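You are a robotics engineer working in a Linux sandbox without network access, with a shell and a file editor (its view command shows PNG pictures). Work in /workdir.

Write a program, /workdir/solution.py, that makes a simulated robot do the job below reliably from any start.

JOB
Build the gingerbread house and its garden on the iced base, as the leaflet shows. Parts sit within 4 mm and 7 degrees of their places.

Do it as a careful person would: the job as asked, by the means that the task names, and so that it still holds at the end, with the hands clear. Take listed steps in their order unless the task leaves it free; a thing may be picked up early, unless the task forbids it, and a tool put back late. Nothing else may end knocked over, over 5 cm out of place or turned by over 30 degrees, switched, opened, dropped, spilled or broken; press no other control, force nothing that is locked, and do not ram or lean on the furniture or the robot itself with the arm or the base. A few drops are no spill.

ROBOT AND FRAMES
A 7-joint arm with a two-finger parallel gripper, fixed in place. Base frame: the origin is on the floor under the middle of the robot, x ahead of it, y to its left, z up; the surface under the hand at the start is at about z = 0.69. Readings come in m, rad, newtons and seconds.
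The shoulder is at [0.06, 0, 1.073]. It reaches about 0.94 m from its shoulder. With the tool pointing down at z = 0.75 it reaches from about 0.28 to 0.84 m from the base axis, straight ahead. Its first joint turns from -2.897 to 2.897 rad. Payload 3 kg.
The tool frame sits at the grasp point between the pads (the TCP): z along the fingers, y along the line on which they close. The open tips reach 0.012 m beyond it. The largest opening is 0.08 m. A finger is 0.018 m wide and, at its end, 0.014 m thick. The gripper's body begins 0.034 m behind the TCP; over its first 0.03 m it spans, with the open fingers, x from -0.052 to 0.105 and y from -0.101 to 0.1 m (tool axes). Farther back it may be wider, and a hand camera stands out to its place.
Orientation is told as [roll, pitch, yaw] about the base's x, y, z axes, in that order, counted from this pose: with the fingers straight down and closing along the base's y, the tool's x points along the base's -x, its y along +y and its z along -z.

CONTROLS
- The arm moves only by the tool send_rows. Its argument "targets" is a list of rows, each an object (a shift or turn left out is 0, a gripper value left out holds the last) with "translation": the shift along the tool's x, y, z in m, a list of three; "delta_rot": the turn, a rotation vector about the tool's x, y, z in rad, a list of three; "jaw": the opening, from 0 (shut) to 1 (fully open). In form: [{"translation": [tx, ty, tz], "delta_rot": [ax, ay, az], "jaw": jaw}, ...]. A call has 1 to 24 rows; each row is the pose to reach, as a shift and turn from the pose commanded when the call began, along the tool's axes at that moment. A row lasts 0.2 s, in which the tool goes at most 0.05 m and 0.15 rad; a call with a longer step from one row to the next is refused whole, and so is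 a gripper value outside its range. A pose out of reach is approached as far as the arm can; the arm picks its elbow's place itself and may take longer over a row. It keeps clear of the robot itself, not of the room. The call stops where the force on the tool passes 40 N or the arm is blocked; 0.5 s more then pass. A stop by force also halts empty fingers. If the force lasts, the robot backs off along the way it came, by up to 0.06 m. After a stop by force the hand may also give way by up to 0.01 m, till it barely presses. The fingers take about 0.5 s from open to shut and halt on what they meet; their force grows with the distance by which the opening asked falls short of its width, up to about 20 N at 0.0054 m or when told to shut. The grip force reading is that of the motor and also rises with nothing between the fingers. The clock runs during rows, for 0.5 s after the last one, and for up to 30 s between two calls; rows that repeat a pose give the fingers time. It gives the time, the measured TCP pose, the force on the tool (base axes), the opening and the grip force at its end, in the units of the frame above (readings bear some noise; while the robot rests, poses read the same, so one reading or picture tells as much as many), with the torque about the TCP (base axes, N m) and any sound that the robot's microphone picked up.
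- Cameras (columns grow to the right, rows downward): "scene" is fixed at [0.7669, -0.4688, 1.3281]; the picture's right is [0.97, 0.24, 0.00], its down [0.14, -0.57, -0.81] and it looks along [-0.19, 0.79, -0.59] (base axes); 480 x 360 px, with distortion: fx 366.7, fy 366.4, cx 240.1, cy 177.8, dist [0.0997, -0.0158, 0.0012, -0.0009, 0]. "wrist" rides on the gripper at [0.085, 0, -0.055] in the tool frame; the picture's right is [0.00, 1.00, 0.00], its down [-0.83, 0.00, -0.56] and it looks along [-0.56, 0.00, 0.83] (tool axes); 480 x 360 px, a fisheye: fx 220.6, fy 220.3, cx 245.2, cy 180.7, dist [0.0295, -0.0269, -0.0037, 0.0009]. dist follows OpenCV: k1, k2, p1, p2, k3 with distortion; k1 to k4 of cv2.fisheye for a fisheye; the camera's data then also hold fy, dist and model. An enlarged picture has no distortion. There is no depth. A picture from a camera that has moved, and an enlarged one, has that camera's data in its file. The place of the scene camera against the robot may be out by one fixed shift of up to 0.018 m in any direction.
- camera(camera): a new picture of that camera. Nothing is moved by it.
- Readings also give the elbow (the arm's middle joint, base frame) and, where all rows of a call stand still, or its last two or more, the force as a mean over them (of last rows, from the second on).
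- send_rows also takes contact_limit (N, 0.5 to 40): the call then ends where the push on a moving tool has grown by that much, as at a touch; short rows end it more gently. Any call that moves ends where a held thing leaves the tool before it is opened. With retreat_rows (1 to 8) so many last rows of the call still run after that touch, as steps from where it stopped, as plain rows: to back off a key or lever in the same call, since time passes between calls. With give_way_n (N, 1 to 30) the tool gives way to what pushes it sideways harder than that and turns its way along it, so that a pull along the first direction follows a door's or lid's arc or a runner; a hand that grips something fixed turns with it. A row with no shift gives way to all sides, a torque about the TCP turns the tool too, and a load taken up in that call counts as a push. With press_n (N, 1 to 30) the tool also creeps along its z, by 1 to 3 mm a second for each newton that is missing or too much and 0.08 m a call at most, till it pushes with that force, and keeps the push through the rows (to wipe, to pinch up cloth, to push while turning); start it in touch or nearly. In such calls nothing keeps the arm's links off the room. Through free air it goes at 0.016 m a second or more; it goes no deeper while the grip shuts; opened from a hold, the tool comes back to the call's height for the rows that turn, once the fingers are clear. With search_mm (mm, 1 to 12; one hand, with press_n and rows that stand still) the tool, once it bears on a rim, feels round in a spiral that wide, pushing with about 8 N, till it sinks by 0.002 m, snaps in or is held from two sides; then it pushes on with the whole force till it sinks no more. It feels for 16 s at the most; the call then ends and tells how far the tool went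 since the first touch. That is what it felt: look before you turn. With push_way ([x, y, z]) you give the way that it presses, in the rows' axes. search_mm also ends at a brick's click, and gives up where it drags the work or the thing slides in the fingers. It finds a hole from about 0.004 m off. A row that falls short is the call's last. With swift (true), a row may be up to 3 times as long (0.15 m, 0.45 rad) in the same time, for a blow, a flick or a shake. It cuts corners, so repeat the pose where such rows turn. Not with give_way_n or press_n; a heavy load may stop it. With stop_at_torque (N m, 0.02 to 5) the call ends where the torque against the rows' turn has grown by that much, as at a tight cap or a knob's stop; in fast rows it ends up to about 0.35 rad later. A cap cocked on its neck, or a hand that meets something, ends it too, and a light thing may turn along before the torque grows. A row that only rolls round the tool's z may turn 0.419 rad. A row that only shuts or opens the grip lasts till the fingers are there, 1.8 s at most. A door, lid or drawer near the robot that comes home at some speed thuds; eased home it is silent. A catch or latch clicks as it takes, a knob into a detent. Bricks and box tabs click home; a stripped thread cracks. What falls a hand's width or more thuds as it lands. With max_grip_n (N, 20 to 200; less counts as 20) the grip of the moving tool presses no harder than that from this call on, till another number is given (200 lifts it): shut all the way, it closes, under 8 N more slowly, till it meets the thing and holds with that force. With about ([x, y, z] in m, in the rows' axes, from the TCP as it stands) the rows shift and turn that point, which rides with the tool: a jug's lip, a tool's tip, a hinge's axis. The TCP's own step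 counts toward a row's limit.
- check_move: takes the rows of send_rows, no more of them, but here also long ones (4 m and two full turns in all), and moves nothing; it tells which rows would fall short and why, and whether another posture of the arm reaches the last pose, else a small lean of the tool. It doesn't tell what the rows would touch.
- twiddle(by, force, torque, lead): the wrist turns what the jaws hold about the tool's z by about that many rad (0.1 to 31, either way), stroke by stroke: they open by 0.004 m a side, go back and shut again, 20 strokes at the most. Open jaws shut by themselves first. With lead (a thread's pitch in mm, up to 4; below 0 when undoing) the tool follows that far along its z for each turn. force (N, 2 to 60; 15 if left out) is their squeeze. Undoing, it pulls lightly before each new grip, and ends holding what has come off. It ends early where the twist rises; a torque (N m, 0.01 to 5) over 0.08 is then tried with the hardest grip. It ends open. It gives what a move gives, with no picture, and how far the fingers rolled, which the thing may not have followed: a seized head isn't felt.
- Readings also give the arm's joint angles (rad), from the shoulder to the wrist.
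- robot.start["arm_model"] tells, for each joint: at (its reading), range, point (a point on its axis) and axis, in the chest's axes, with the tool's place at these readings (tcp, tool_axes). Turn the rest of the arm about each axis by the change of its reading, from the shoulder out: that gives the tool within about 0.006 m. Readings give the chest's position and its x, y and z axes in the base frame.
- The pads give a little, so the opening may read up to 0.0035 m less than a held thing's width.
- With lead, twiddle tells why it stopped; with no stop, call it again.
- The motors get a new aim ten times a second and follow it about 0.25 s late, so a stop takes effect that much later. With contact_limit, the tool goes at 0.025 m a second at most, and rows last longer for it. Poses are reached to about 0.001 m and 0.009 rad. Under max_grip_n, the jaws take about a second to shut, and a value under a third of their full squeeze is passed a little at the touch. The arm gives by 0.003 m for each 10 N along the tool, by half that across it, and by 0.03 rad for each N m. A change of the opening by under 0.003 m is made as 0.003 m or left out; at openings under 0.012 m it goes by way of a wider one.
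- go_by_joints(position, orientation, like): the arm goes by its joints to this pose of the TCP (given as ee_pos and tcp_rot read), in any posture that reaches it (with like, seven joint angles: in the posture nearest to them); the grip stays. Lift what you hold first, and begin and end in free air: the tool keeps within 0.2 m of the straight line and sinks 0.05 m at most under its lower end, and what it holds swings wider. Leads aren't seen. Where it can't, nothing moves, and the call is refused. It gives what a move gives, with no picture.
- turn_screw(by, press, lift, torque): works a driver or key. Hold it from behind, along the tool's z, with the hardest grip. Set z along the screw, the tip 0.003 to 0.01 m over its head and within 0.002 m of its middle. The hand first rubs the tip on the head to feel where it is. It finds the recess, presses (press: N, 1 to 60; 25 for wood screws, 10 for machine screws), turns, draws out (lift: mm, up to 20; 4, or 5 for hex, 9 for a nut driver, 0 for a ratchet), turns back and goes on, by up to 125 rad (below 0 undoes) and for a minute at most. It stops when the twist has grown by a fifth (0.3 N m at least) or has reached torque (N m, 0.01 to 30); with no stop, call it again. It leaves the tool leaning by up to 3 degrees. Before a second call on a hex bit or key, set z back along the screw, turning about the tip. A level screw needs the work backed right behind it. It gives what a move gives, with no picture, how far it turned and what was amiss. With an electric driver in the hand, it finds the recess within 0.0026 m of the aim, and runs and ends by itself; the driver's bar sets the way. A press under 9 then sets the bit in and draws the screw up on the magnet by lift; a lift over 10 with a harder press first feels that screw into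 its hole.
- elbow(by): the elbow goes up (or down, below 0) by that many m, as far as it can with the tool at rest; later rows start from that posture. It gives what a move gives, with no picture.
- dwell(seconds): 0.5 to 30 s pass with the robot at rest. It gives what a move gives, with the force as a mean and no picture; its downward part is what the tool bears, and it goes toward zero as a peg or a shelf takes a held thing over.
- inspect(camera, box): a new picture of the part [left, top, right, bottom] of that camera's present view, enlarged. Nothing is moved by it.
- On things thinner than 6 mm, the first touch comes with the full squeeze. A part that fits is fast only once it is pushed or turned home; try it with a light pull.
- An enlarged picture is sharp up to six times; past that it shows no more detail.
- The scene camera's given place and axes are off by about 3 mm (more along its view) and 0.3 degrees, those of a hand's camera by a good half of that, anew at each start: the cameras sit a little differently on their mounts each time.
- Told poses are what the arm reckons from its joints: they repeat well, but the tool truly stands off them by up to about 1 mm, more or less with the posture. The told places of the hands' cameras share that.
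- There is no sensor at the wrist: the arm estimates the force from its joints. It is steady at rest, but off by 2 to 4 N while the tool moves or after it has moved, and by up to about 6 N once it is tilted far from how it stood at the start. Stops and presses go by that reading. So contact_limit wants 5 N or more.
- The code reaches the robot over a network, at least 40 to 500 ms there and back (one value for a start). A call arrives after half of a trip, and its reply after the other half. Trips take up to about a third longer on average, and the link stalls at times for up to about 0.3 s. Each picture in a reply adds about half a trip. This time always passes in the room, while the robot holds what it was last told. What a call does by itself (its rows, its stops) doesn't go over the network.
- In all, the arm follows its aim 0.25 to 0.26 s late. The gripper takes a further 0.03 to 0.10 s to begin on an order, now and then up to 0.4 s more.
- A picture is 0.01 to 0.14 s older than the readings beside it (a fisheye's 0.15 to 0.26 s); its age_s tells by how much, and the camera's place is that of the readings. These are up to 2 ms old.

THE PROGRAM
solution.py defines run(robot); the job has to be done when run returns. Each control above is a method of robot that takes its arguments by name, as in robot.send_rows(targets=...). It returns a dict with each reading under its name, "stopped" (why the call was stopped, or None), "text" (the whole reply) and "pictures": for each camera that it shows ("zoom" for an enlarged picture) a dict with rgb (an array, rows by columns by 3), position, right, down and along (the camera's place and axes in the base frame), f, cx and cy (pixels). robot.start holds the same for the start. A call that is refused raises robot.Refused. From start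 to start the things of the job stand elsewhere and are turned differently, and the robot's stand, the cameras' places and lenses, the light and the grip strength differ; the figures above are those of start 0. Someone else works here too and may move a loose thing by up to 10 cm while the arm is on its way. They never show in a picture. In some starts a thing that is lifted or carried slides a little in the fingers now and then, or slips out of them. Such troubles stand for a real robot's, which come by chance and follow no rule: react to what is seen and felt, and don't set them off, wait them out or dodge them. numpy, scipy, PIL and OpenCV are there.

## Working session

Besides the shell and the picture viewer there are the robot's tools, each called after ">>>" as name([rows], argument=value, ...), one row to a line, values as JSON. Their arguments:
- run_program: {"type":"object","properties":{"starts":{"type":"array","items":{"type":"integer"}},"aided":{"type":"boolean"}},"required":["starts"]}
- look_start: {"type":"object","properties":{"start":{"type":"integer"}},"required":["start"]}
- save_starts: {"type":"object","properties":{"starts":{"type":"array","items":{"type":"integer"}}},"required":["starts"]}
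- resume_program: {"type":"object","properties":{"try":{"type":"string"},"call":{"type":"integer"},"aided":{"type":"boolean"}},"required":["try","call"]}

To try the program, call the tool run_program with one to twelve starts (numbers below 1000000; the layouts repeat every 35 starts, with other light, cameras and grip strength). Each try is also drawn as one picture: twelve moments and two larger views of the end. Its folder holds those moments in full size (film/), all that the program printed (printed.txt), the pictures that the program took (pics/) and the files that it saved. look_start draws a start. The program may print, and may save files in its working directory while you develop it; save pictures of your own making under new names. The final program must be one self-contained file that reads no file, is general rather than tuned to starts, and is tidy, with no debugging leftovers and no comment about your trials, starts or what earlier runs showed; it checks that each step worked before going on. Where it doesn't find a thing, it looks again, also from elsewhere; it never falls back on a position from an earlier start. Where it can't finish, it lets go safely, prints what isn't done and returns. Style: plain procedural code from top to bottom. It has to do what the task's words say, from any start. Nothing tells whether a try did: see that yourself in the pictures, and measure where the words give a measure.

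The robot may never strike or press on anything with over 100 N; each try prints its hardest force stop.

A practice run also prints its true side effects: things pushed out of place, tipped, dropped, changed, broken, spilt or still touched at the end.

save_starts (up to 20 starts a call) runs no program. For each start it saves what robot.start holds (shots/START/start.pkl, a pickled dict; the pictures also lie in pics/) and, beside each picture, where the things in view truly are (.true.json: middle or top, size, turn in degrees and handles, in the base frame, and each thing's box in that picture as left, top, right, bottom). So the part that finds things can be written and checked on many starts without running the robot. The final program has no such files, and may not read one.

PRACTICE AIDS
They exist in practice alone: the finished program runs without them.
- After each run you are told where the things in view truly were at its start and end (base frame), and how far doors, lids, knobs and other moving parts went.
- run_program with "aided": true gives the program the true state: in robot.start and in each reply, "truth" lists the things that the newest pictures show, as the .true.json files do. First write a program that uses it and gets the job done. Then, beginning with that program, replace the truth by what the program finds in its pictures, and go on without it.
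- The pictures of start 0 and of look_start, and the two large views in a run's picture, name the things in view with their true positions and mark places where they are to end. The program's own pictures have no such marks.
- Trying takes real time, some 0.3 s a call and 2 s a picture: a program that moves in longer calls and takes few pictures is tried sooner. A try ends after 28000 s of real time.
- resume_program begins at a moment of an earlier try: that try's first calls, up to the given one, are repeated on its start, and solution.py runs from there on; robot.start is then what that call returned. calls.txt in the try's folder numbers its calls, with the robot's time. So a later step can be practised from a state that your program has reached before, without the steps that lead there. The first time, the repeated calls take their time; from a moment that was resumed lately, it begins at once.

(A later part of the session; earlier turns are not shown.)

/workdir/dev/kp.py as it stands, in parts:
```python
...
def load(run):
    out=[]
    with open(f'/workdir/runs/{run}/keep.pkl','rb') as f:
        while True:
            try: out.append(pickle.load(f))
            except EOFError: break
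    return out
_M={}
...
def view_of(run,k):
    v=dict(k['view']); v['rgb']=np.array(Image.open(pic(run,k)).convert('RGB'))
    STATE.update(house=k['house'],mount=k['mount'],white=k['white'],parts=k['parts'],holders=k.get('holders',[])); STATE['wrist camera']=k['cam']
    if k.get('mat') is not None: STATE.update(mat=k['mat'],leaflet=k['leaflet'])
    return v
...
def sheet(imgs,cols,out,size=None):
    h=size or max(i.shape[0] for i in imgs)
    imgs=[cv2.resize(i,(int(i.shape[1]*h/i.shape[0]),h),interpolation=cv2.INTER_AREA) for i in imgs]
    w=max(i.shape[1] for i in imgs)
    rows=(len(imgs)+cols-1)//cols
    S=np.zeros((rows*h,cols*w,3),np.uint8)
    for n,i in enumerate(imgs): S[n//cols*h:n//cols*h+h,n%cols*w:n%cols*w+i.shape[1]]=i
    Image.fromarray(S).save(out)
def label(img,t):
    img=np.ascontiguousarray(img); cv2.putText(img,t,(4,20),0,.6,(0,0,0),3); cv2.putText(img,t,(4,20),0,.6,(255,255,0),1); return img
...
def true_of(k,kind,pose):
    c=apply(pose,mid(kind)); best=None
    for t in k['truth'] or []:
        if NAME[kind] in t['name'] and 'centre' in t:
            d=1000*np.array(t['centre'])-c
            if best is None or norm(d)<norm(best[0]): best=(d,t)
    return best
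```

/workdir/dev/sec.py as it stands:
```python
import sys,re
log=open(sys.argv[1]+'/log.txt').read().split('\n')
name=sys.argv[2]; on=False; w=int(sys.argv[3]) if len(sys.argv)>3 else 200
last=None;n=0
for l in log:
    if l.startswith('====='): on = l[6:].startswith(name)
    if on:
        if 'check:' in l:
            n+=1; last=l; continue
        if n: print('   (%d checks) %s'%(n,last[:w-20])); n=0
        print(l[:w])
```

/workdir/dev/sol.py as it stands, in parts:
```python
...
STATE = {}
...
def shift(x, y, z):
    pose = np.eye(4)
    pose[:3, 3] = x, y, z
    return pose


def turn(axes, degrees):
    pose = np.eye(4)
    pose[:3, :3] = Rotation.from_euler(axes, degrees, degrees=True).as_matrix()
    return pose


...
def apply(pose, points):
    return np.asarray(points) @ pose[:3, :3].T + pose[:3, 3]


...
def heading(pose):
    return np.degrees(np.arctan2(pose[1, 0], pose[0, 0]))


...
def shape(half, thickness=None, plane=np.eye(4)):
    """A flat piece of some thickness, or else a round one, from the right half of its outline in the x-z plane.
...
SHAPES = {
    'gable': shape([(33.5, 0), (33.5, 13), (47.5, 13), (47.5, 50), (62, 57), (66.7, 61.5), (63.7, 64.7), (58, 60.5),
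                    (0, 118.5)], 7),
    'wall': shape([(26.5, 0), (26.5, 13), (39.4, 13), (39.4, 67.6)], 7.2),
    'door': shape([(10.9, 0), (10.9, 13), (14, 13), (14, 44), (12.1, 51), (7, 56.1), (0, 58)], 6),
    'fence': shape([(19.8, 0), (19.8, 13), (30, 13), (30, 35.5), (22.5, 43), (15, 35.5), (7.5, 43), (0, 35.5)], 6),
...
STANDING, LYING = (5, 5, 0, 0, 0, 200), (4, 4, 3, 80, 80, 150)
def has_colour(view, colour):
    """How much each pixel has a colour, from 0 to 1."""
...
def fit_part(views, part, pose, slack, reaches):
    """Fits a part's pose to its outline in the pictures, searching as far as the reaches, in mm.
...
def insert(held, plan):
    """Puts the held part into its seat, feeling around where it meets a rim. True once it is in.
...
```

```bash
cd /workdir; f() { python3 dev/sec.py runs/016_start$1 "$2" 190 | grep -vE "^(unwind|unwound|carried|base|lower)" | uniq -c | sed 's/^ *1 //'; }; f 15 'ridge stick'; f 7 'ridge stick'; f 2 'ridge stick'; f 17 'ridge stick'; f 16 'left roof'; cat dev/kp.py dev/show.py
```

```text
===== ridge stick 0 780.5
plan 1 1.6 [6.6 8. ] 12 [ 0.  0. 14.] [438. 139. 717. 135.  -0.   0.] [572. 274. 838.  45.   0.   0.] final
look 1 [(0.73, array([-0.78,  0.35, -0.  ,  0.  ,  0.  , -7.  ]))]
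plan 1 1.1 [6.6 8. ] 12 [ 0.  0. 14.] [437. 140. 717. 135.  -0.   0.] [572. 274. 838.  45.   0.   0.] final
there 0.79 336
grip [-0.49  0.37  0.65 -3.   -4.   -6.  ] 10.9 [0.119, 0.534, 0.089, 2.562, -0.716, 0.068, -1.449]
DROPPED in row 18
LOST 805.4 [ -2.   1. 149.]
ridge stick [0.0, 0.0, 0.0, 0.0, 0.0, 0.0, 0.0, 0.0]
      2 ridge stick []
===== ridge stick 1 903.0
ridge stick [0.0, 0.0, 0.0, 0.0, 0.0, 0.0, 0.0, 0.0]
      2 ridge stick []
RESULT ridge stick dropped False
===== ridge stick 0 1016.9
plan 1 2.0 [6.7 8. ] 12 [ 0.  0. 14.] [ 308. -261.  717.   90.    0.    0.] [ 499. -260.  838.   -0.    0.   -0.] final
look 1 [(0.73, array([ 0.14,  0.17,  0.  , -0.  ,  0.  , -1.  ]))]
plan 1 1.4 [6.7 8. ] 12 [ 0.  0. 14.] [ 308. -261.  717.   90.    0.    0.] [ 499. -260.  838.   -0.    0.   -0.] final
there 0.84 333
grip [-0.67  0.34  0.58 -2.    2.    2.  ] 10.5 [-0.632, 0.513, 0.028, 2.642, 0.981, -0.021, -3.157]
DROPPED in row 15
LOST 1050.3 [  0. -15. 166.]
      3 ridge stick []
===== ridge stick 1 1156.0
ridge stick [0.01]
      2 ridge stick []
RESULT ridge stick dropped False
===== ridge stick 0 782.0
plan 1 2.2 [7.9 8.9] 12 [ 0.  0. 16.] [403. 105. 718. 135.   0.  -0.] [537. 240. 840.  45.  -0.  -0.] final
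look 1 [(0.72, array([-1.17,  0.45,  0.  , -0.  , -0.  , -3.  ]))]
plan 1 1.8 [7.9 8.9] 12 [ 0.  0. 16.] [403. 106. 718. 135.   0.  -0.] [537. 240. 840.  45.  -0.  -0.] final
there 0.81 273
grip [-0.14 -0.21  0.22  6.   -2.   -4.  ] 10.6 [0.066, 0.511, 0.009, 2.628, -1.103, 0.0, -1.18]
DROPPED in row 4
LOST 803.4 [   0. -174.  168.]
ridge stick [0.84, 0.79, 0.79, 0.57, 0.44, 0.43, 0.41, 0.4]
found [[   1.     -0.     -0.      5.12]
 [   0.      1.     -0.01 -191.03]
 [   0.      0.01    1.    -21.31]]
===== ridge stick 1 831.5
look 4 [(0.78, array([-0.17,  0.51,  2.25, -8.  ,  3.  ,  1.  ]))]
plan 1 4.0 [5.8 8.9] 12 [ 0.  0. 16.] [406. 102. 716. 135.  -0.   0.] [537. 240. 840.  45.  -0.  -0.] final
there 0.82 224
grip [ 0.66  0.17 -0.07  1.   -0.   -1.  ] 10.8 [-0.349, 0.569, 0.361, 2.573, -1.405, 0.194, -0.997]
stands 2 0.73 780 1.3
RESULT ridge stick dropped True
===== ridge stick 0 1154.7
plan 1 1.9 [7.9 8.9] 12 [ 0.  0. 16.] [438.  69. 718. 135.   0.  -0.] [572. 205. 840.  45.  -0.  -0.] final
look 1 [(0.71, array([-1.47,  0.38,  0.  ,  0.  ,  0.  ,  3.  ]))]
plan 1 1.5 [7.9 8.9] 12 [ 0.  0. 16.] [437.  70. 718. 135.   0.  -0.] [572. 205. 840.  45.  -0.  -0.] final
there 0.8 315
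grip [ 0.16  0.51 -0.42 -2.   -3.    1.  ] 10.0 [-0.073, 0.518, 0.077, 2.597, -0.864, 0.049, -1.501]
DROPPED in row 8
LOST 1181.3 [   1. -117.  168.]
ridge stick [0.73, 0.69, 0.65, 0.41, 0.4, 0.36, 0.36, 0.35]
found [[  -0.99   -0.13    0.01   -9.24]
 [   0.13   -0.99    0.02 -167.03]
 [   0.01    0.02    1.    -22.07]]
===== ridge stick 1 1212.0
look 4 [(0.76, array([-0.6 , -0.47,  2.64, 13.  ,  9.  , -0.  ]))]
plan 1 14.2 [4.7 8.7] 12 [ 0.  0. 18.] [449.  93. 718. -53.  20.  -2.] [572. 205. 842.  45.  20.  -0.] final
there 0.61 379
grip [ 0.06 -0.24  0.07 -2.    4.    3.  ] 10.1 [-0.56, 0.644, 0.572, 2.506, -0.239, 0.337, 1.122]
stands 2 0.62 738 1.1
RESULT ridge stick dropped True
===== left roof panel 0 917.4
plan 1 0.2 [7.4 7.4] 22 [ 0.  0. 23.] [746.  -3. 725. -45.   0.  -0.] [541. 307. 815. -45. -45.  -0.] final
look 1 [(1.0, array([-0.62,  0.09, -0.  ,  0.  ,  0.  , -1.  ]))]
plan 1 0.0 [7.4 7.4] 22 [ 0.  0. 23.] [746.  -3. 725. -45.   0.  -0.] [541. 307. 815. -45. -45.  -0.] final
there 0.99 229
grip [ 0.47 -0.14  0.1   1.   -0.   -3.  ] 21.2 [0.091, 0.944, -0.106, 1.567, 0.145, 0.639, 0.696]
DROPPED in row 8
LOST 941.1 [118. -33. 190.]
roof panel [0.66, 0.53, 0.52, 0.3, 0.24, 0.18, 0.13, 0.13]
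found [[  1.    -0.04   0.02 211.61]
 [  0.04   1.    -0.02  13.81]
 [ -0.02   0.02   1.    -1.92]]
===== left roof panel 1 963.8
look 4 [(0.99, array([ -0.41,   0.02,  -0.1 , -14.  , -17.  ,  -1.  ]))]
plan 1 0.6 [7.4 7.4] 22 [ 0.  0. 23.] [731. 136. 742. 137.   0.  -0.] [541. 307. 815. 135.  45.   0.] final
there 0.99 152
grip [-0.21 -0.06 -0.35 -4.   -1.   -2.  ] 0.0 [-0.136, 0.956, 0.386, 1.573, -0.49, 0.714, -1.916]
PICK FAILED [-0.21 -0.06 -0.35 -4.   -1.   -2.  ] 0.0
===== left roof panel 2 1006.8
look 4 [(0.99, array([-0.01, -0.03, -1.29, -1.  ,  1.  ,  0.  ]))]
plan 1 0.6 [7.4 7.4] 22 [ 0.  0. 23.] [731. 136. 742. 137.  -0.  -0.] [541. 307. 815. 135.  45.   0.] final
there 0.99 125
grip [-1.   -0.03  0.08  1.   -2.   -4.  ] 0.0 [-0.192, 0.976, 0.454, 1.569, -0.572, 0.731, -1.876]
PICK FAILED [-1.   -0.03  0.08  1.   -2.   -4.  ] 0.0
===== left roof panel 3 1048.3
look 4 [(0.99, array([-0.1 , -0.06, -1.74,  2.  , -1.  , -0.  ]))]
plan 1 0.6 [7.4 7.4] 22 [ 0.  0. 23.] [730. 136. 743. 137.   0.  -0.] [541. 307. 815. 135.  45.   0.] final
there 0.99 153
grip [-0.3  -0.12 -0.35  2.   -1.    3.  ] 0.0 [-0.195, 0.976, 0.456, 1.573, -0.574, 0.726, -1.869]
PICK FAILED [-0.3  -0.12 -0.35  2.   -1.    3.  ] 0.0
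===== left roof panel 4 1087.7
look 4 [(0.99, array([ 0.09,  0.07, -1.83,  0.  ,  1.  , -0.  ]))]
plan 1 0.6 [7.4 7.4] 22 [ 0.  0. 23.] [731. 136. 743. 137.   0.  -0.] [541. 307. 815. 135.  45.   0.] final
there 0.99 151
grip [ 0.65 -0.22  0.33 -5.   -0.   -1.  ] 0.0 [-0.195, 0.979, 0.457, 1.564, -0.579, 0.738, -1.869]
PICK FAILED [ 0.65 -0.22  0.33 -5.   -0.   -1.  ] 0.0
===== left roof panel 5 1129.5
look 4 [(0.98, array([-0.07, -0.03, -1.48, -2.  , -2.  ,  0.  ]))]
plan 1 0.6 [7.4 7.4] 22 [ 0.  0. 23.] [731. 136. 742. 137.   0.  -0.] [541. 307. 815. 135.  45.   0.] final
there 0.99 154
grip [-0.28 -0.45 -0.11  3.   -5.   -2.  ] 0.0 [-0.195, 0.981, 0.457, 1.566, -0.574, 0.731, -1.874]
PICK FAILED [-0.28 -0.45 -0.11  3.   -5.   -2.  ] 0.0
RESULT left roof panel dropped False
import pickle,sys,glob,json,numpy as np,cv2
sys.path.insert(0,'/workdir/dev')
from sol import *
from PIL import Image
def load(run):
    out=[]
    with open(f'/workdir/runs/{run}/keep.pkl','rb') as f:
        while True:
            try: out.append(pickle.load(f))
            except EOFError: break
    return out
_M={}
def pic(run,k):
    if run not in _M:
        calls=[int(l.split()[0]) for l in open(f'/workdir/runs/{run}/calls.txt') if l.split()[0].isdigit() and l.split()[3] in('camera','inspect')]
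        fs=sorted([f for f in glob.glob(f'/workdir/runs/{run}/pics/*.png') if not f.split('/')[-1].startswith('000_')],key=lambda f:int(f.split('/')[-1].split('_')[0]))
        assert len(calls)==len(fs),(len(calls),len(fs))
        _M[run]=dict(zip(calls,fs))
    return _M[run][k['call']]
def view_of(run,k):
    v=dict(k['view']); v['rgb']=np.array(Image.open(pic(run,k)).convert('RGB'))
    STATE.update(house=k['house'],mount=k['mount'],white=k['white'],parts=k['parts'],holders=k.get('holders',[])); STATE['wrist camera']=k['cam']
    if k.get('mat') is not None: STATE.update(mat=k['mat'],leaflet=k['leaflet'])
    return v
def draw(v,kind,pose,col=(0,255,255),img=None):
    img=v['rgb'].copy() if img is None else img
    for f in SHAPES[kind]['faces']:
        px=project(v,apply(pose,f)).clip(-3000,3000)
        cv2.polylines(img,[(px*16).astype(np.int32)],True,col,1,cv2.LINE_AA,4)
    return img
def sheet(imgs,cols,out,size=None):
    h=size or max(i.shape[0] for i in imgs)
    imgs=[cv2.resize(i,(int(i.shape[1]*h/i.shape[0]),h),interpolation=cv2.INTER_AREA) for i in imgs]
    w=max(i.shape[1] for i in imgs)
    rows=(len(imgs)+cols-1)//cols
    S=np.zeros((rows*h,cols*w,3),np.uint8)
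    for n,i in enumerate(imgs): S[n//cols*h:n//cols*h+h,n%cols*w:n%cols*w+i.shape[1]]=i
    Image.fromarray(S).save(out)
def label(img,t):
    img=np.ascontiguousarray(img); cv2.putText(img,t,(4,20),0,.6,(0,0,0),3); cv2.putText(img,t,(4,20),0,.6,(255,255,0),1); return img
def rims(v,house,img,col=(255,0,0)):
    for p in project(v,apply(house,base_rims()[0])):
        cv2.circle(img,(int(p[0]*16),int(p[1]*16)),12,col,-1,cv2.LINE_AA,4)
    return img
NAME={'gable':'gable','wall':'house wall','door':'door','fence':'fence','tree foot':'tree foot','tree top':'tree top','roof panel':'roof','ridge stick':'stick','post':'post','red gumdrop':'red gum','yellow gumdrop':'yellow gum','purple gumdrop':'purple gum'}
def mid(kind):
    b=SHAPES[kind]['skin']; return (b.min(0)+b.max(0))/2
def true_of(k,kind,pose):
    c=apply(pose,mid(kind)); best=None
    for t in k['truth'] or []:
        if NAME[kind] in t['name'] and 'centre' in t:
            d=1000*np.array(t['centre'])-c
            if best is None or norm(d)<norm(best[0]): best=(d,t)
    return best
import sys; sys.path.insert(0,'/workdir/dev')
from kp import *
run=sys.argv[1]; lo,hi=int(sys.argv[2]),int(sys.argv[3]); ims=[]
labels=sys.argv[4].split(',') if len(sys.argv)>4 and sys.argv[4] else None
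for k in load(run):
    if lo<=k['call']<=hi and (not labels or k['label'] in labels):
        v=view_of(run,k); im=v['rgb'].copy()
        pose=v['tool']@k['held'] if 'held' in k else k.get('pose',k.get('target'))
        if pose is not None and 'kind' in k:
            im=draw(v,k['kind'],pose); r=true_of(k,k['kind'],pose)
            if r: print(k['call'],k['label'],k['kind'],(v['tool'][:3,:3].T@r[0]).round(1),'tilt',r[1]['tilt'],'gap',round(v['gap'],1))
        ims.append(label(im,k['label']+' %d'%k['call']))
sheet(ims,int(sys.argv[5]) if len(sys.argv)>5 else 4,'/tmp/a.png',int(sys.argv[6]) if len(sys.argv)>6 else 330)
```

```bash
cd /workdir; cat > dev/where.py <<'X'
import sys; sys.path.insert(0,'/workdir/dev')
from kp import *
# true places (house frame) of things with a name, over a run
run,name=sys.argv[1],sys.argv[2]; last=None
for k in load(run):
    for t in k['truth'] or []:
        if name in t['name'] and 'centre' in t:
            c=apply(inv(k['house']),1000*np.array(t['centre']))
            if last is None or norm(c-last)>4:
                print(run,k['call'],k['label'],t['name'],c.round(),'tilt',t['tilt'],'yaw',round(t['yaw']-heading(k['house'])))
            last=c; break
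X
for s in 2 7 15 16 17 8; do python3 dev/where.py 016_start$s door | tail -2; done; for s in 7 15 16; do python3 dev/where.py 016_start$s stick | tail -2; done
```

```text
016_start2 26 survey chocolate door [-206.  109.   11.] tilt 0 yaw 0
016_start2 237 survey chocolate door [-207.  -46.   -6.] tilt 106 yaw 143
016_start7 26 survey chocolate door [-205.  109.   11.] tilt 0 yaw 0
016_start7 226 survey chocolate door [-182.   81.   -9.] tilt 99 yaw 54
016_start15 26 survey chocolate door [-206.  111.   11.] tilt 0 yaw 0
016_start15 244 survey chocolate door [-47. -73.  14.] tilt 90 yaw 84
016_start16 26 survey chocolate door [-204.  110.   11.] tilt 0 yaw 0
016_start16 290 survey chocolate door [-205.   81.   -8.] tilt 104 yaw 0
016_start17 26 survey chocolate door [-205.  110.   11.] tilt 0 yaw 0
016_start17 256 survey chocolate door [-113.  -19.   14.] tilt 90 yaw 166
016_start8 26 survey chocolate door [-205.  109.   11.] tilt 0 yaw 0
016_start7 1077 survey ridge candy stick [  50. -180.  -12.] tilt 113 yaw 137
016_start15 119 after ridge candy stick [  -0. -189.  -12.] tilt 0 yaw 0
016_start15 1423 survey ridge candy stick [ -1.   0. 112.] tilt 68 yaw -90
016_start16 89 after ridge candy stick [   1. -190.  -12.] tilt 0 yaw 0
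016_start16 3004 lead ridge candy stick [-1. -0. 15.] tilt 90 yaw -46
```

```bash
cd /workdir; cat dev/slips.py; python3 dev/slips.py runs/015_* runs/016_* runs/014_* 2>&1 | tail -40; grep -l "left the tool" runs/*/log.txt runs/*/printed.txt 2>/dev/null
```

```text
import sys; sys.path.insert(0,'/workdir/dev')
from kp import *
n=0
for run in sys.argv[1:]:
    run=run.rstrip('/').split('/')[-1]
    try: K=load(run)
    except Exception: continue
    first=None
    for k in K:
        if k['label'] in('gripped','lead'):
            pose=k['view']['tool']@k['held']
            r=true_of(k,k['kind'],pose)
            want=np.degrees(np.arccos(min(1,pose[2,2])))
            cur=(k['view']['tool'][:3,:3].T@r[0],r[1]['tilt']-want) if r and norm(r[0])<40 else None
            if k['label']=='gripped': first=cur
            if k['label']=='lead' and cur and first:
                n+=1
                if norm(cur[0]-first[0])>2.2 or abs(cur[1]-first[1])>1.6 or norm(cur[0])>3 or abs(cur[1])>2.1:
                    print(run,k['call'],'t',round(k['time']),'%-12s'%k['kind'],first[0].round(1),round(first[1],1),'->',cur[0].round(1),round(cur[1],1),'gravity',(-k['view']['tool'][2,:3]).round(1),'gap',round(k['view']['gap'],1))
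print(n,'carries')
015_start12 77 t 102 gable        [ 0.5 -0.1 -0.6] -0.0 -> [ 4.8  0.1 19.1] -0.0 gravity [0.2 0.  1. ] gap 7.0
015_start3 550 t 774 yellow gumdrop [-1.5 -0.4 -1.4] -0.2 -> [-0.7  1.7 -0.7] 0.6 gravity [ 0.5 -0.   0.9] gap 16.6
015_start3 649 t 921 post         [ 1.6  0.6 -1.9] 0.9 -> [-1.2 -0.8 -3.5] 0.9 gravity [ 0.5 -0.   0.9] gap 15.1
015_start4 196 t 340 door         [ 1.   0.3 -0.6] -0.2 -> [-0.4  0.1  1.7] 0.7 gravity [-0.5 -0.   0.9] gap 26.7
015_start6 164 t 250 wall         [ 0.1  0.9 -0.3] -0.1 -> [ 0.4 -0.8 14.7] 0.9 gravity [0. 0. 1.] gap 6.5
015_start6 487 t 756 red gumdrop  [0.6 1.2 0.3] -0.0 -> [ 0.6 -1.4 -0.8] -0.3 gravity [ 0.2 -0.   1. ] gap 16.7
015_start6 528 t 829 yellow gumdrop [-0.9  0.7 -0.4] -0.0 -> [ 1.4  0.3 -0.9] -0.4 gravity [ 0.5 -0.   0.9] gap 16.7
015_start7 77 t 105 gable        [-0.3  0.1 -0.8] -0.2 -> [-0.6  0.3 18.8] -0.1 gravity [-0.  0.  1.] gap 7.4
016_start15 857 t 1203 yellow gumdrop [ 3.2  0.6 -2.2] -179.4 -> [ 3.1  0.1 -0.6] -1.1 gravity [ 0.5 -0.   0.9] gap 16.5
016_start15 906 t 1298 yellow gumdrop [0.1 0.1 0.2] -1.6 -> [-2.2  0.1 -0.6] -2.0 gravity [-0.5  0.   0.9] gap 16.5
016_start15 1000 t 1473 yellow gumdrop [-1.7  0.8 -0.4] -3.2 -> [-2.2  0.2 -0.4] -3.2 gravity [-0.5  0.   0.9] gap 16.8
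016_start17 515 t 849 tree top     [-0.1 -0.   0.5] -0.0 -> [-0.3 -0.4 10.1] -0.2 gravity [-0. -0.  1.] gap 5.5
016_start17 614 t 1002 roof panel   [-0.3 -0.4 -1.4] -2.8 -> [ 0.7 -0.4 -1.4] 0.1 gravity [-0.7 -0.   0.7] gap 20.2
016_start17 864 t 1429 red gumdrop  [-3.   0.5 -2.8] -177.1 -> [-2.5  0.7 -3.3] 3.2 gravity [-0.8  0.   0.6] gap 16.3
016_start17 909 t 1534 red gumdrop  [ 0.1  0.2 -0.2] -6.0 -> [ 0.3  0.8 -0.5] -5.9 gravity [-0.3 -0.   1. ] gap 16.6
016_start17 1416 t 2321 fence        [-0.2 -0.   0.5] -0.3 -> [-0.3 -0.4  3. ] 3.7 gravity [ 0.6 -0.   0.8] gap 56.7
016_start2 617 t 886 ridge stick  [-0.1  0.5 -0.2] 31.8 -> [ 0.5 -0.  -0.6] 31.8 gravity [-0. -0.  1.] gap 10.8
016_start2 701 t 1003 red gumdrop  [-0.5 -0.2  0.3] -2.6 -> [-0.2 -0.5  0.9] 3.7 gravity [ 0.2 -0.   1. ] gap 16.8
016_start2 864 t 1210 purple gumdrop [ 1.5  0.8 -0.4] -4.5 -> [0.7 0.7 0.3] 3.9 gravity [ 0.2 -0.   1. ] gap 16.6
016_start7 485 t 756 tree foot    [-0.  -0.2 -0.6] -0.3 -> [0.4 0.  7.3] -0.4 gravity [-0. -0.  1.] gap 5.3
016_start7 618 t 944 roof panel   [0.3 0.3 0.2] -0.3 -> [ 0.3 -0.3  4.2] -0.2 gravity [ 0.7 -0.   0.7] gap 20.8
016_start7 658 t 997 roof panel   [ 0.1 -0.4  0.4] -0.3 -> [-0.8 -0.2  1.1] -2.8 gravity [-0.7  0.   0.7] gap 21.1
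016_start7 1116 t 1626 purple gumdrop [ 0.4  0.5 -0.4] -3.0 -> [ 1.  -0.6 -0.1] 2.6 gravity [-0.9  0.   0.5] gap 16.7
016_start8 1025 t 1379 red gumdrop  [ 0.2 -0.1 -0.2] -3.1 -> [ 0.5 -0.2 -0. ] 2.7 gravity [0. 0. 1.] gap 16.8
016_start8 1129 t 1521 yellow gumdrop [0.3 0.4 0.7] -1.8 -> [0.8 0.7 1.4] 0.6 gravity [0.3 0.  0.9] gap 16.8
016_start8 1223 t 1622 yellow gumdrop [0.3 0.4 0.7] -1.8 -> [ 0.3 -0.5  0.5] 1.6 gravity [ 0.3 -0.   1. ] gap 16.8
016_start8 1448 t 1902 purple gumdrop [ 0.1 -0.3 -0.4] -0.9 -> [0.3 0.2 0.2] 0.9 gravity [-0. -0.  1.] gap 16.5
014_start0 129 t 175 wall         [ 0.7  0.1 -0.6] -0.1 -> [ 1.2 -1.6 19.2] 1.0 gravity [-0.  0.  1.] gap 6.6
014_start5 397 t 532 roof panel   [-1.3 -0.1  1.3] -0.2 -> [ 0.5 -0.3  2.7] -2.9 gravity [0.7 0.  0.7] gap 21.0
014_start5 458 t 609 red gumdrop  [-0.2  0.5  1.1] -0.3 -> [1.9 0.7 2. ] -0.2 gravity [ 0.2 -0.   1. ] gap 16.5
326 carries
runs/012_start0/log.txt
runs/014_start1/log.txt
runs/015_start12/log.txt
runs/015_start6/log.txt
runs/016_start17/log.txt
runs/008_start18/printed.txt
```

```bash
cd /workdir; cat dev/t18.py; python3 dev/show.py 016_start17 240 270 survey 3 360; cat runs/016_start17/log.txt | head -16 | cut -c1-150
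```

```text
import sys,time; sys.path.insert(0,'/workdir/dev')
from kp import *
import sol
for run in sys.argv[1:]:
    run=run.rstrip('/').split('/')[-1]
    K=load(run); S=[k for k in K if k['label']=='survey'][:12]
    V=[view_of(run,k) for k in S]; STATE['parts']=[]; STATE.pop('mat',None); log=[]
    sol.note=lambda *a:log.append(a)
    t0=time.time(); search(V,[k for _,k,_ in STEPS],False); o=[]
    for p in STATE['parts']:
        L=[k for k in K if k['label']=='look' and k['kind']==p['kind'] and norm(k['pose'][:3,3]-p['pose'][:3,3])<20]
        if L:
            e=inv(L[0]['pose'])@p['pose']; a=0 if SHAPES[p['kind']]['round'] and p['kind']!='ridge stick' else (heading(e)+90)%180-90
            if norm(e[:3,3])>3.5 or abs(a)>3: o.append('%s %.1f %.0f'%(p['kind'],norm(e[:3,3]),a))
    n={k:[q[1] for q in STEPS].count(k) for k in SHAPES}
    print(run,len(STATE['parts']),'%.0fs'%(time.time()-t0),o,' '.join('%s %.2f/%.2f'%(k[:3]+k[-2:],(sorted(r)[::-1]+[0,0,0])[n[k]-1],(sorted(r)[::-1]+[0,0,0])[n[k]]) for k,r in log))
gable [0.82, 0.51, 0.11, 0.1]
wall [0.43, 0.41, 0.13, 0.1]
door [0.33, 0.3, 0.19, 0.18]
fence [0.7, 0.56, 0.24, 0.13]
tree foot [0.67, 0.67, 0.3, 0.21]
tree top [0.54, 0.45, 0.09]
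roof panel [0.41, 0.38, 0.18, 0.12]
ridge stick [0.6, 0.32, 0.31, 0.2]
post [0.82, 0.76]
red gumdrop [0.9]
yellow gumdrop [0.86]
purple gumdrop [0.88]
mat [-408. -222.] [411. 138.]
===== heart gable 0 74.4
plan 1 0.0 [7.5 7.5] 8 [ 0.  0. 92.] [403. 508. 794. 135.   0.  -0.] [604. 236. 799. 135.   0.  -0.] final
look 1 [(0.98, array([-0.41, -0.64,  0.  ,  0.  ,  0.  ,  2.  ]))]
```

View /tmp/a.png

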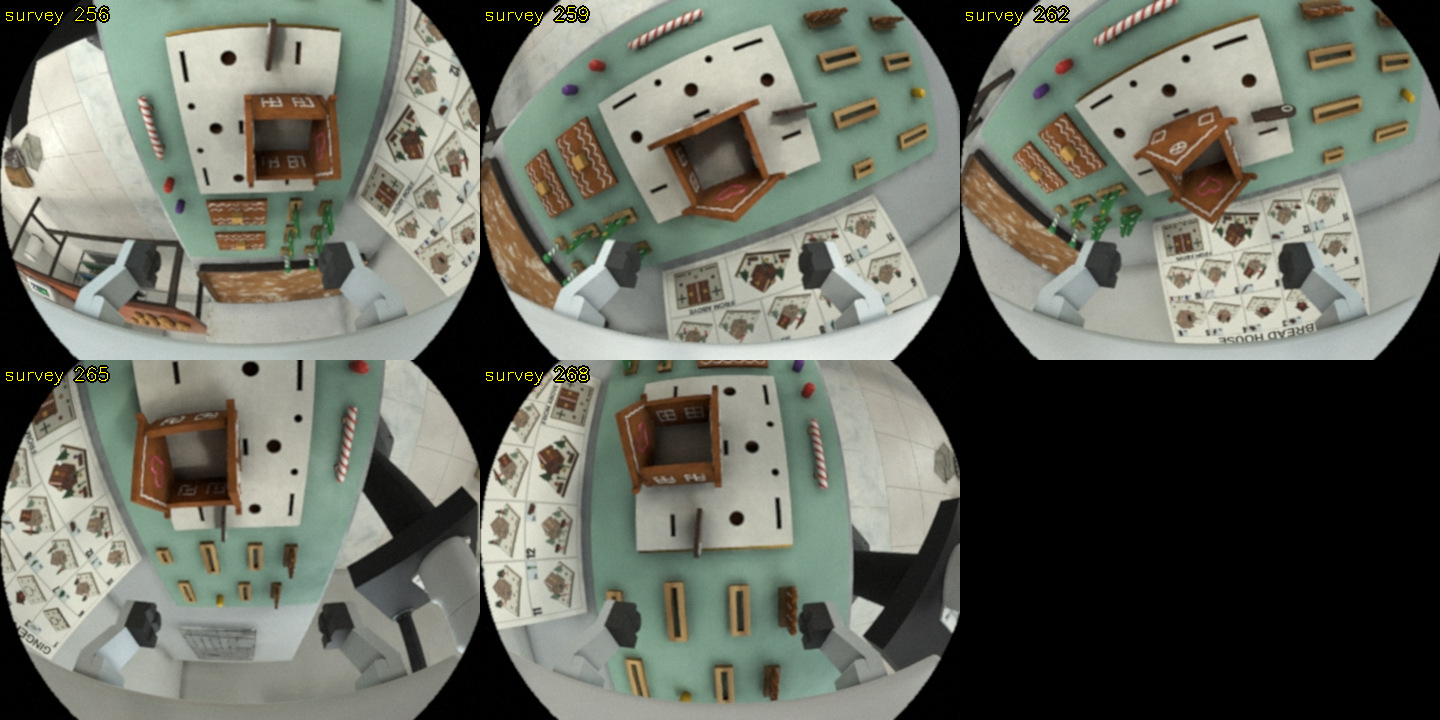

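```bash
cd /workdir; time python3 dev/t18.py runs/016_* 2>&1 | cut -c1-330; grep -h -m1 "^door \[" runs/015_*/log.txt runs/014_*/log.txt
```

```text
016_start15 19 18s [] gable 0.61/0.09 walll 0.51/0.19 dooor 0.63/0.29 fence 0.69/0.30 treot 0.76/0.37 treop 0.64/0.10 rooel 0.63/0.18 ridck 0.71/0.38 posst 0.81/0.00 redop 0.91/0.00 yelop 0.91/0.00 purop 0.90/0.00
016_start16 19 18s [] gable 0.64/0.16 walll 0.61/0.19 dooor 0.77/0.22 fence 0.84/0.27 treot 0.83/0.45 treop 0.69/0.09 rooel 0.75/0.21 ridck 0.80/0.44 posst 0.84/0.00 redop 0.91/0.00 yelop 0.90/0.00 purop 0.89/0.00
016_start17 19 18s [] gable 0.51/0.11 walll 0.41/0.13 dooor 0.33/0.30 fence 0.56/0.24 treot 0.67/0.30 treop 0.45/0.09 rooel 0.38/0.18 ridck 0.60/0.32 posst 0.76/0.00 redop 0.90/0.00 yelop 0.86/0.00 purop 0.88/0.00
016_start2 19 19s [] gable 0.52/0.16 walll 0.49/0.19 dooor 0.65/0.36 fence 0.74/0.29 treot 0.77/0.38 treop 0.58/0.07 rooel 0.67/0.18 ridck 0.75/0.41 posst 0.83/0.00 redop 0.91/0.00 yelop 0.88/0.00 purop 0.89/0.00
016_start7 19 18s [] gable 0.64/0.15 walll 0.60/0.20 dooor 0.74/0.09 fence 0.83/0.29 treot 0.87/0.44 treop 0.77/0.08 rooel 0.73/0.22 ridck 0.78/0.43 posst 0.85/0.00 redop 0.91/0.00 yelop 0.89/0.00 purop 0.91/0.00
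016_start8 19 18s [] gable 0.43/0.09 walll 0.49/0.19 dooor 0.54/0.27 fence 0.65/0.31 treot 0.68/0.37 treop 0.48/0.09 rooel 0.50/0.14 ridck 0.68/0.38 posst 0.79/0.00 redop 0.90/0.00 yelop 0.89/0.00 purop 0.89/0.00
door [0.43, 0.15, 0.13, 0.18]
door [0.59, 0.08, 0.16, 0.14]
door [0.6, 0.19, 0.17, 0.08]
door [0.65, 0.19, 0.13, 0.1]
door [0.64, 0.15, 0.09, 0.05]
door [0.59, 0.08, 0.14, 0.11]
door [0.51, 0.17, 0.06, 0.09]
door [0.56, 0.13, 0.14, 0.1]
door [0.66, 0.19, 0.08, 0.13]
door [0.67, 0.1, 0.05, 0.02]
door [0.54, 0.2, 0.16, 0.15]
door [0.55, 0.17, 0.12, 0.11]
door [0.48, 0.08, 0.16, 0.12]
door [0.42, 0.2, 0.13, 0.16]
door [0.49, 0.08, 0.11, 0.11]
real	1m51.943s
user	1m54.656s
sys	0m0.731s
```

```bash
cd /workdir; cat > dev/t20.py <<'X'
import sys,time; sys.path.insert(0,'/workdir/dev')
from kp import *
import sol
run=sys.argv[1]; idx=[int(i) for i in sys.argv[3].split(',')]
K=load(run); S=[k for k in K if k['label']=='survey']
ims=[]
for i in idx:
    v=view_of(run,S[i]); ims.append(label(v['rgb'].copy(),str(i)))
for c in sys.argv[2].split(','):
  for i in idx:
    v=view_of(run,S[i]); ims.append(label(np.dstack([255*has_colour(v,c)]*3).astype(np.uint8),c))
print(STATE['white'])
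sheet(ims,len(idx),'/tmp/a.png',400)
X
python3 dev/t20.py 016_start17 chocolate,gingerbread 0,1,10
```

```text
{'wrist': array([157., 158., 146.])}
```

View /tmp/a.png

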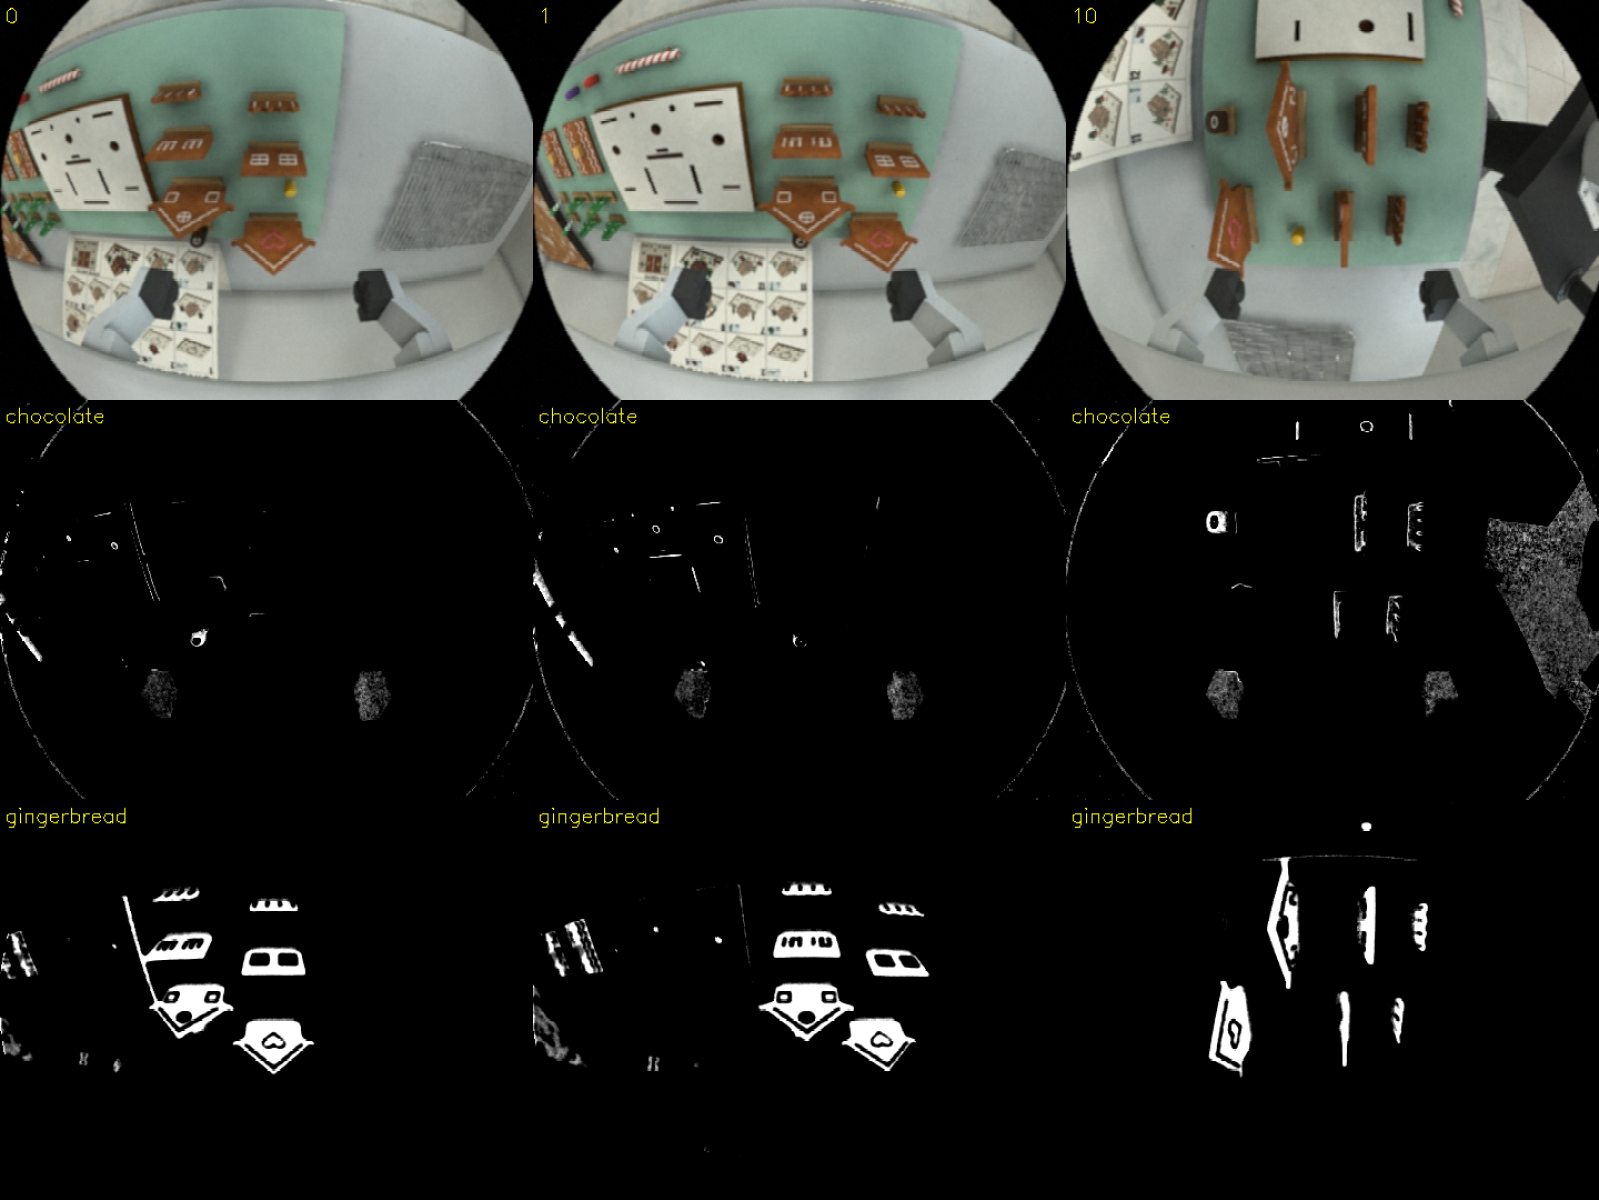

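```bash
cd /workdir; cat > dev/t21.py <<'X'
import sys,time; sys.path.insert(0,'/workdir/dev')
from kp import *
ims=[]
for run,lo,hi in (('016_start15',870,900),('016_start17',830,860),('016_start7',1085,1112)):
    L=[k for k in load(run) if k['label']=='look' and lo<=k['call']<=hi]
    for k in L[:4]:
        v=view_of(run,k); r=true_of(k,k['kind'],k['pose']); print(run,k['call'],k['kind'],r and (r[0].round(1),r[1]['tilt'],r[1]['size']))
        ims.append(label(v['rgb'].copy(),str(k['call'])))
sheet(ims,4,'/tmp/a.png',350)
X
python3 dev/t21.py
```

```text
016_start15 892 yellow gumdrop (array([ 0.8, -2.8,  0.1]), 90, [0.018, 0.018, 0.029])
016_start15 892 yellow gumdrop (array([ 0.8, -2.8,  0.1]), 90, [0.018, 0.018, 0.029])
016_start15 892 yellow gumdrop (array([ 0.8, -2.8,  0.1]), 90, [0.018, 0.018, 0.029])
016_start15 892 yellow gumdrop (array([ 0.8, -2.8,  0.1]), 90, [0.018, 0.018, 0.029])
016_start17 851 red gumdrop (array([0.1, 0.3, 3.2]), 0, [0.018, 0.018, 0.029])
016_start17 851 red gumdrop (array([0.1, 0.3, 3.2]), 0, [0.018, 0.018, 0.029])
016_start17 851 red gumdrop (array([0.1, 0.3, 3.2]), 0, [0.018, 0.018, 0.029])
016_start17 851 red gumdrop (array([0.1, 0.3, 3.2]), 0, [0.018, 0.018, 0.029])
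016_start7 1106 purple gumdrop (array([-1.6,  0.2,  0.9]), 90, [0.018, 0.018, 0.029])
016_start7 1106 purple gumdrop (array([-1.6,  0.2,  0.9]), 90, [0.018, 0.018, 0.029])
016_start7 1106 purple gumdrop (array([-1.6,  0.2,  0.9]), 90, [0.018, 0.018, 0.029])
016_start7 1106 purple gumdrop (array([-1.6,  0.2,  0.9]), 90, [0.018, 0.018, 0.029])
```

View /tmp/a.png

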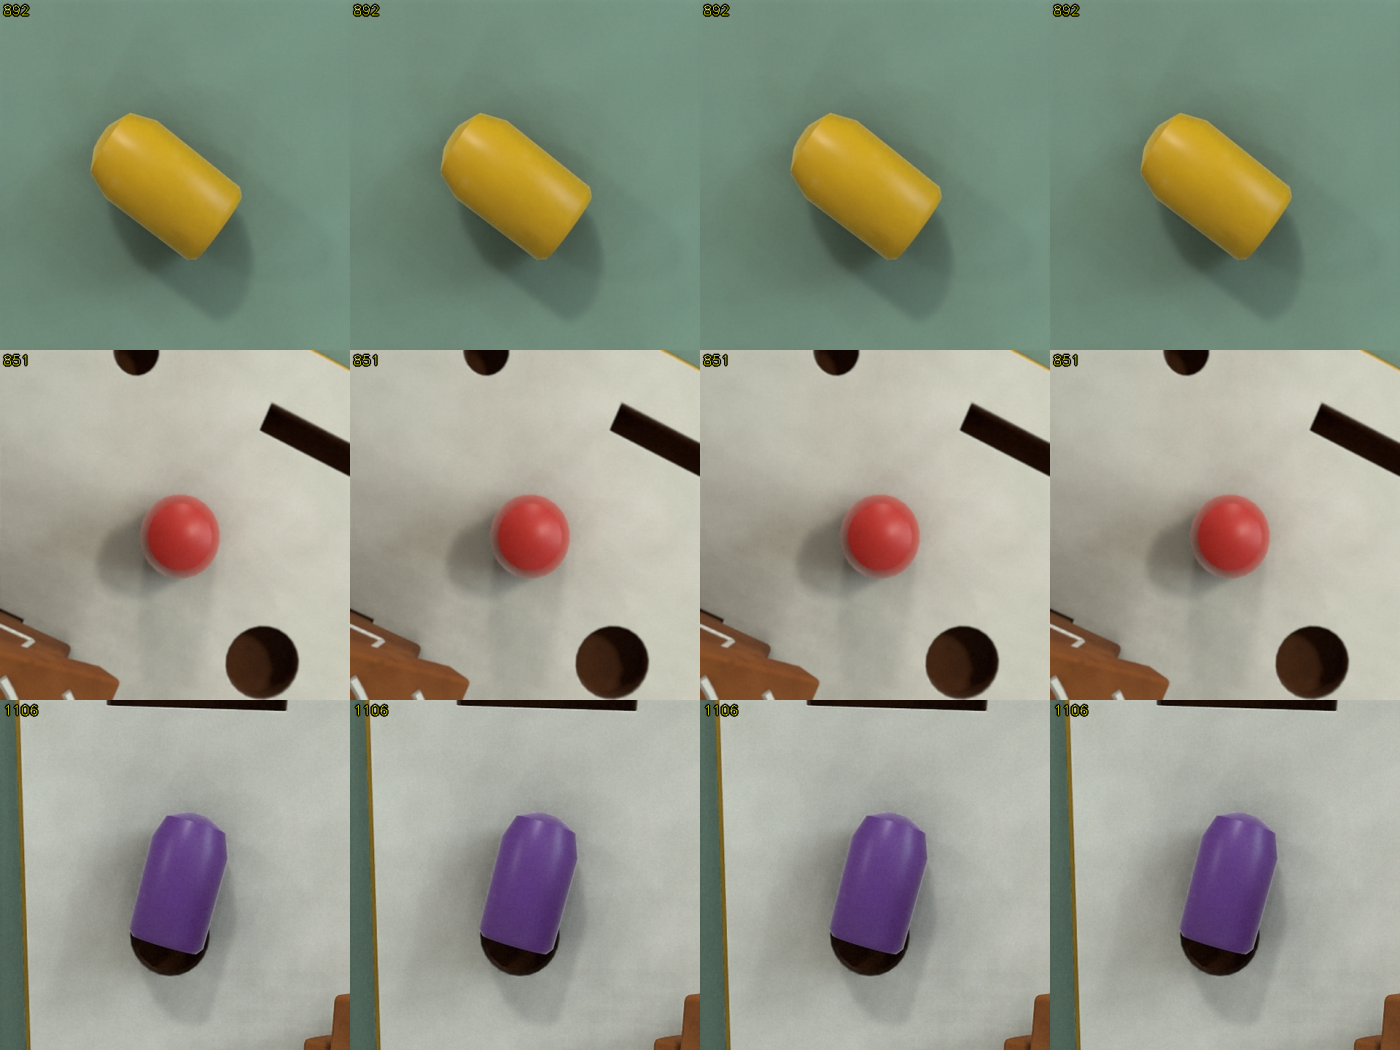

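```bash
cd /workdir; python3 - <<'X'
import re
s=open('dev/kp.py').read()
s=s.replace("""            except EOFError: break
    return out""","""            except EOFError: break
    for a,b in zip(out[-2::-1],out[::-1]):
        if a['call']==b['call'] and a['label']==b['label']=='look': a['back']=b.get('back',0)+1
    return out""")
s=s.replace("    return _M[run][k['call']]","    c=list(_M[run]); return _M[run][c[c.index(k['call'])-k.get('back',0)]]")
open('dev/kp.py','w').write(s)
X
cat > dev/t22.py <<'X'
import sys,time; sys.path.insert(0,'/workdir/dev')
from kp import *
import sol, itertools
groups=[]
for run in ('016_start15','016_start17','016_start7','016_start2','016_start8','016_start16'):
    L=[k for k in load(run) if k['label']=='look' and 'gumdrop' in k['kind'] and k['fallen']]
    for c,g in itertools.groupby(L,lambda k:k['call']):
        g=list(g); r=true_of(g[0],g[0]['kind'],g[0]['pose'])
        if r and norm(r[0])<8: groups.append((run,g,r))
print(len(groups)); groups=groups[::2]
profiles={'old':[(8.6,0),(8.6,25),(6.8,29)],'a':[(8,0),(8.75,1),(8.75,22),(6.5,27),(3,29)],'b':[(8.1,0),(8.9,1),(8.9,22),(6.5,27.5),(3,29.3)],'c':[(8.8,0),(8.8,22.5),(6.5,27.5),(3,29.2)]}
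for run,g,r in groups:
    V=[view_of(run,k) for k in g]; k=g[0]; kind=k['kind']
    part=[p for p in k['parts'] if p['kind']==kind][0]; STATE['parts']=k['parts']
    o=[]
    for n,prof in profiles.items():
        SHAPES[kind]=shape(prof); m=shift(0,0,14)
        f=[fit_part(V,part,q,LYING,(6,4,2.5,1.5,1)) for q in (k['pose'],k['pose']@m@turn('y',180)@inv(m))]
        b=max(f,key=lambda x:x[1]); e=true_of(k,kind,b[0])[0]
        o.append('%s %.2f %.2f t%3.0f e%s'%(n,f[0][1],f[1][1],np.degrees(np.arccos(b[0][2,2])),e.round(1)))
    print(run[4:],k['call'],r[1]['tilt'],' | '.join(o))
X
time python3 dev/t22.py
```

```text
15
start15 843 0 old 0.71 0.76 t179 e[0.2 0.2 2.8] | a 0.82 0.87 t177 e[0.6 0.2 2.4] | b 0.85 0.86 t177 e[0.5 0.2 2.6] | c 0.78 0.85 t178 e[0.5 0.1 3.2]
start15 941 90 old 0.63 0.63 t 80 e[-0.2  1.5 -0.1] | a 0.96 0.66 t 92 e[-0.   0.3 -0.9] | b 0.98 0.69 t 92 e[-0.1  0.2 -0.8] | c 0.92 0.61 t 92 e[-0.1  0.2 -0.9]
start15 1035 90 old 0.74 0.62 t 96 e[ 0.5  1.1 -1. ] | a 0.99 0.71 t 92 e[ 0.4  0.5 -0.7] | b 0.98 0.67 t 91 e[ 0.4  0.5 -0.6] | c 0.96 0.65 t 92 e[ 0.4  0.4 -0.7]
start17 896 90 old 0.64 0.73 t 96 e[-0.3  0.3 -0.3] | a 0.71 0.97 t 91 e[-0.3 -0.4 -0.6] | b 0.71 0.97 t 91 e[-0.3 -0.4 -0.5] | c 0.68 0.94 t 91 e[-0.3 -0.5 -0.7]
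start7 1106 90 old 0.82 0.69 t 93 e[-1.4 -0.3 -0.7] | a 0.93 0.69 t 89 e[-0.6 -0.6 -0.5] | b 0.96 0.71 t 89 e[-0.6 -0.6 -0.5] | c 0.94 0.67 t 89 e[-0.5 -0.6 -0.5]
start2 854 0 old 0.70 0.75 t  4 e[-0.4 -1.2  0.4] | a 0.79 0.83 t  3 e[-0.4 -0.8 -2.9] | b 0.82 0.85 t  3 e[-0.4 -0.8 -2.7] | c 0.78 0.83 t  4 e[-0.5 -0.8 -2.6]
start8 1116 0 old 0.68 0.63 t  2 e[-0.1 -0.1  1. ] | a 0.78 0.78 t  2 e[-0.2 -0.2 -1.2] | b 0.81 0.69 t  2 e[-0.3 -0.2 -1.2] | c 0.76 0.69 t  1 e[-0.1 -0.2 -0.9]
start8 1435 0 old 0.73 0.78 t  1 e[ 0.1 -0.3  0.6] | a 0.87 0.88 t  1 e[ 0.  -0.2 -2.7] | b 0.87 0.89 t  2 e[-0.  -0.2 -2.4] | c 0.80 0.86 t  2 e[-0.1 -0.2 -2.2]
real	0m25.032s
user	0m24.361s
sys	0m0.367s
```

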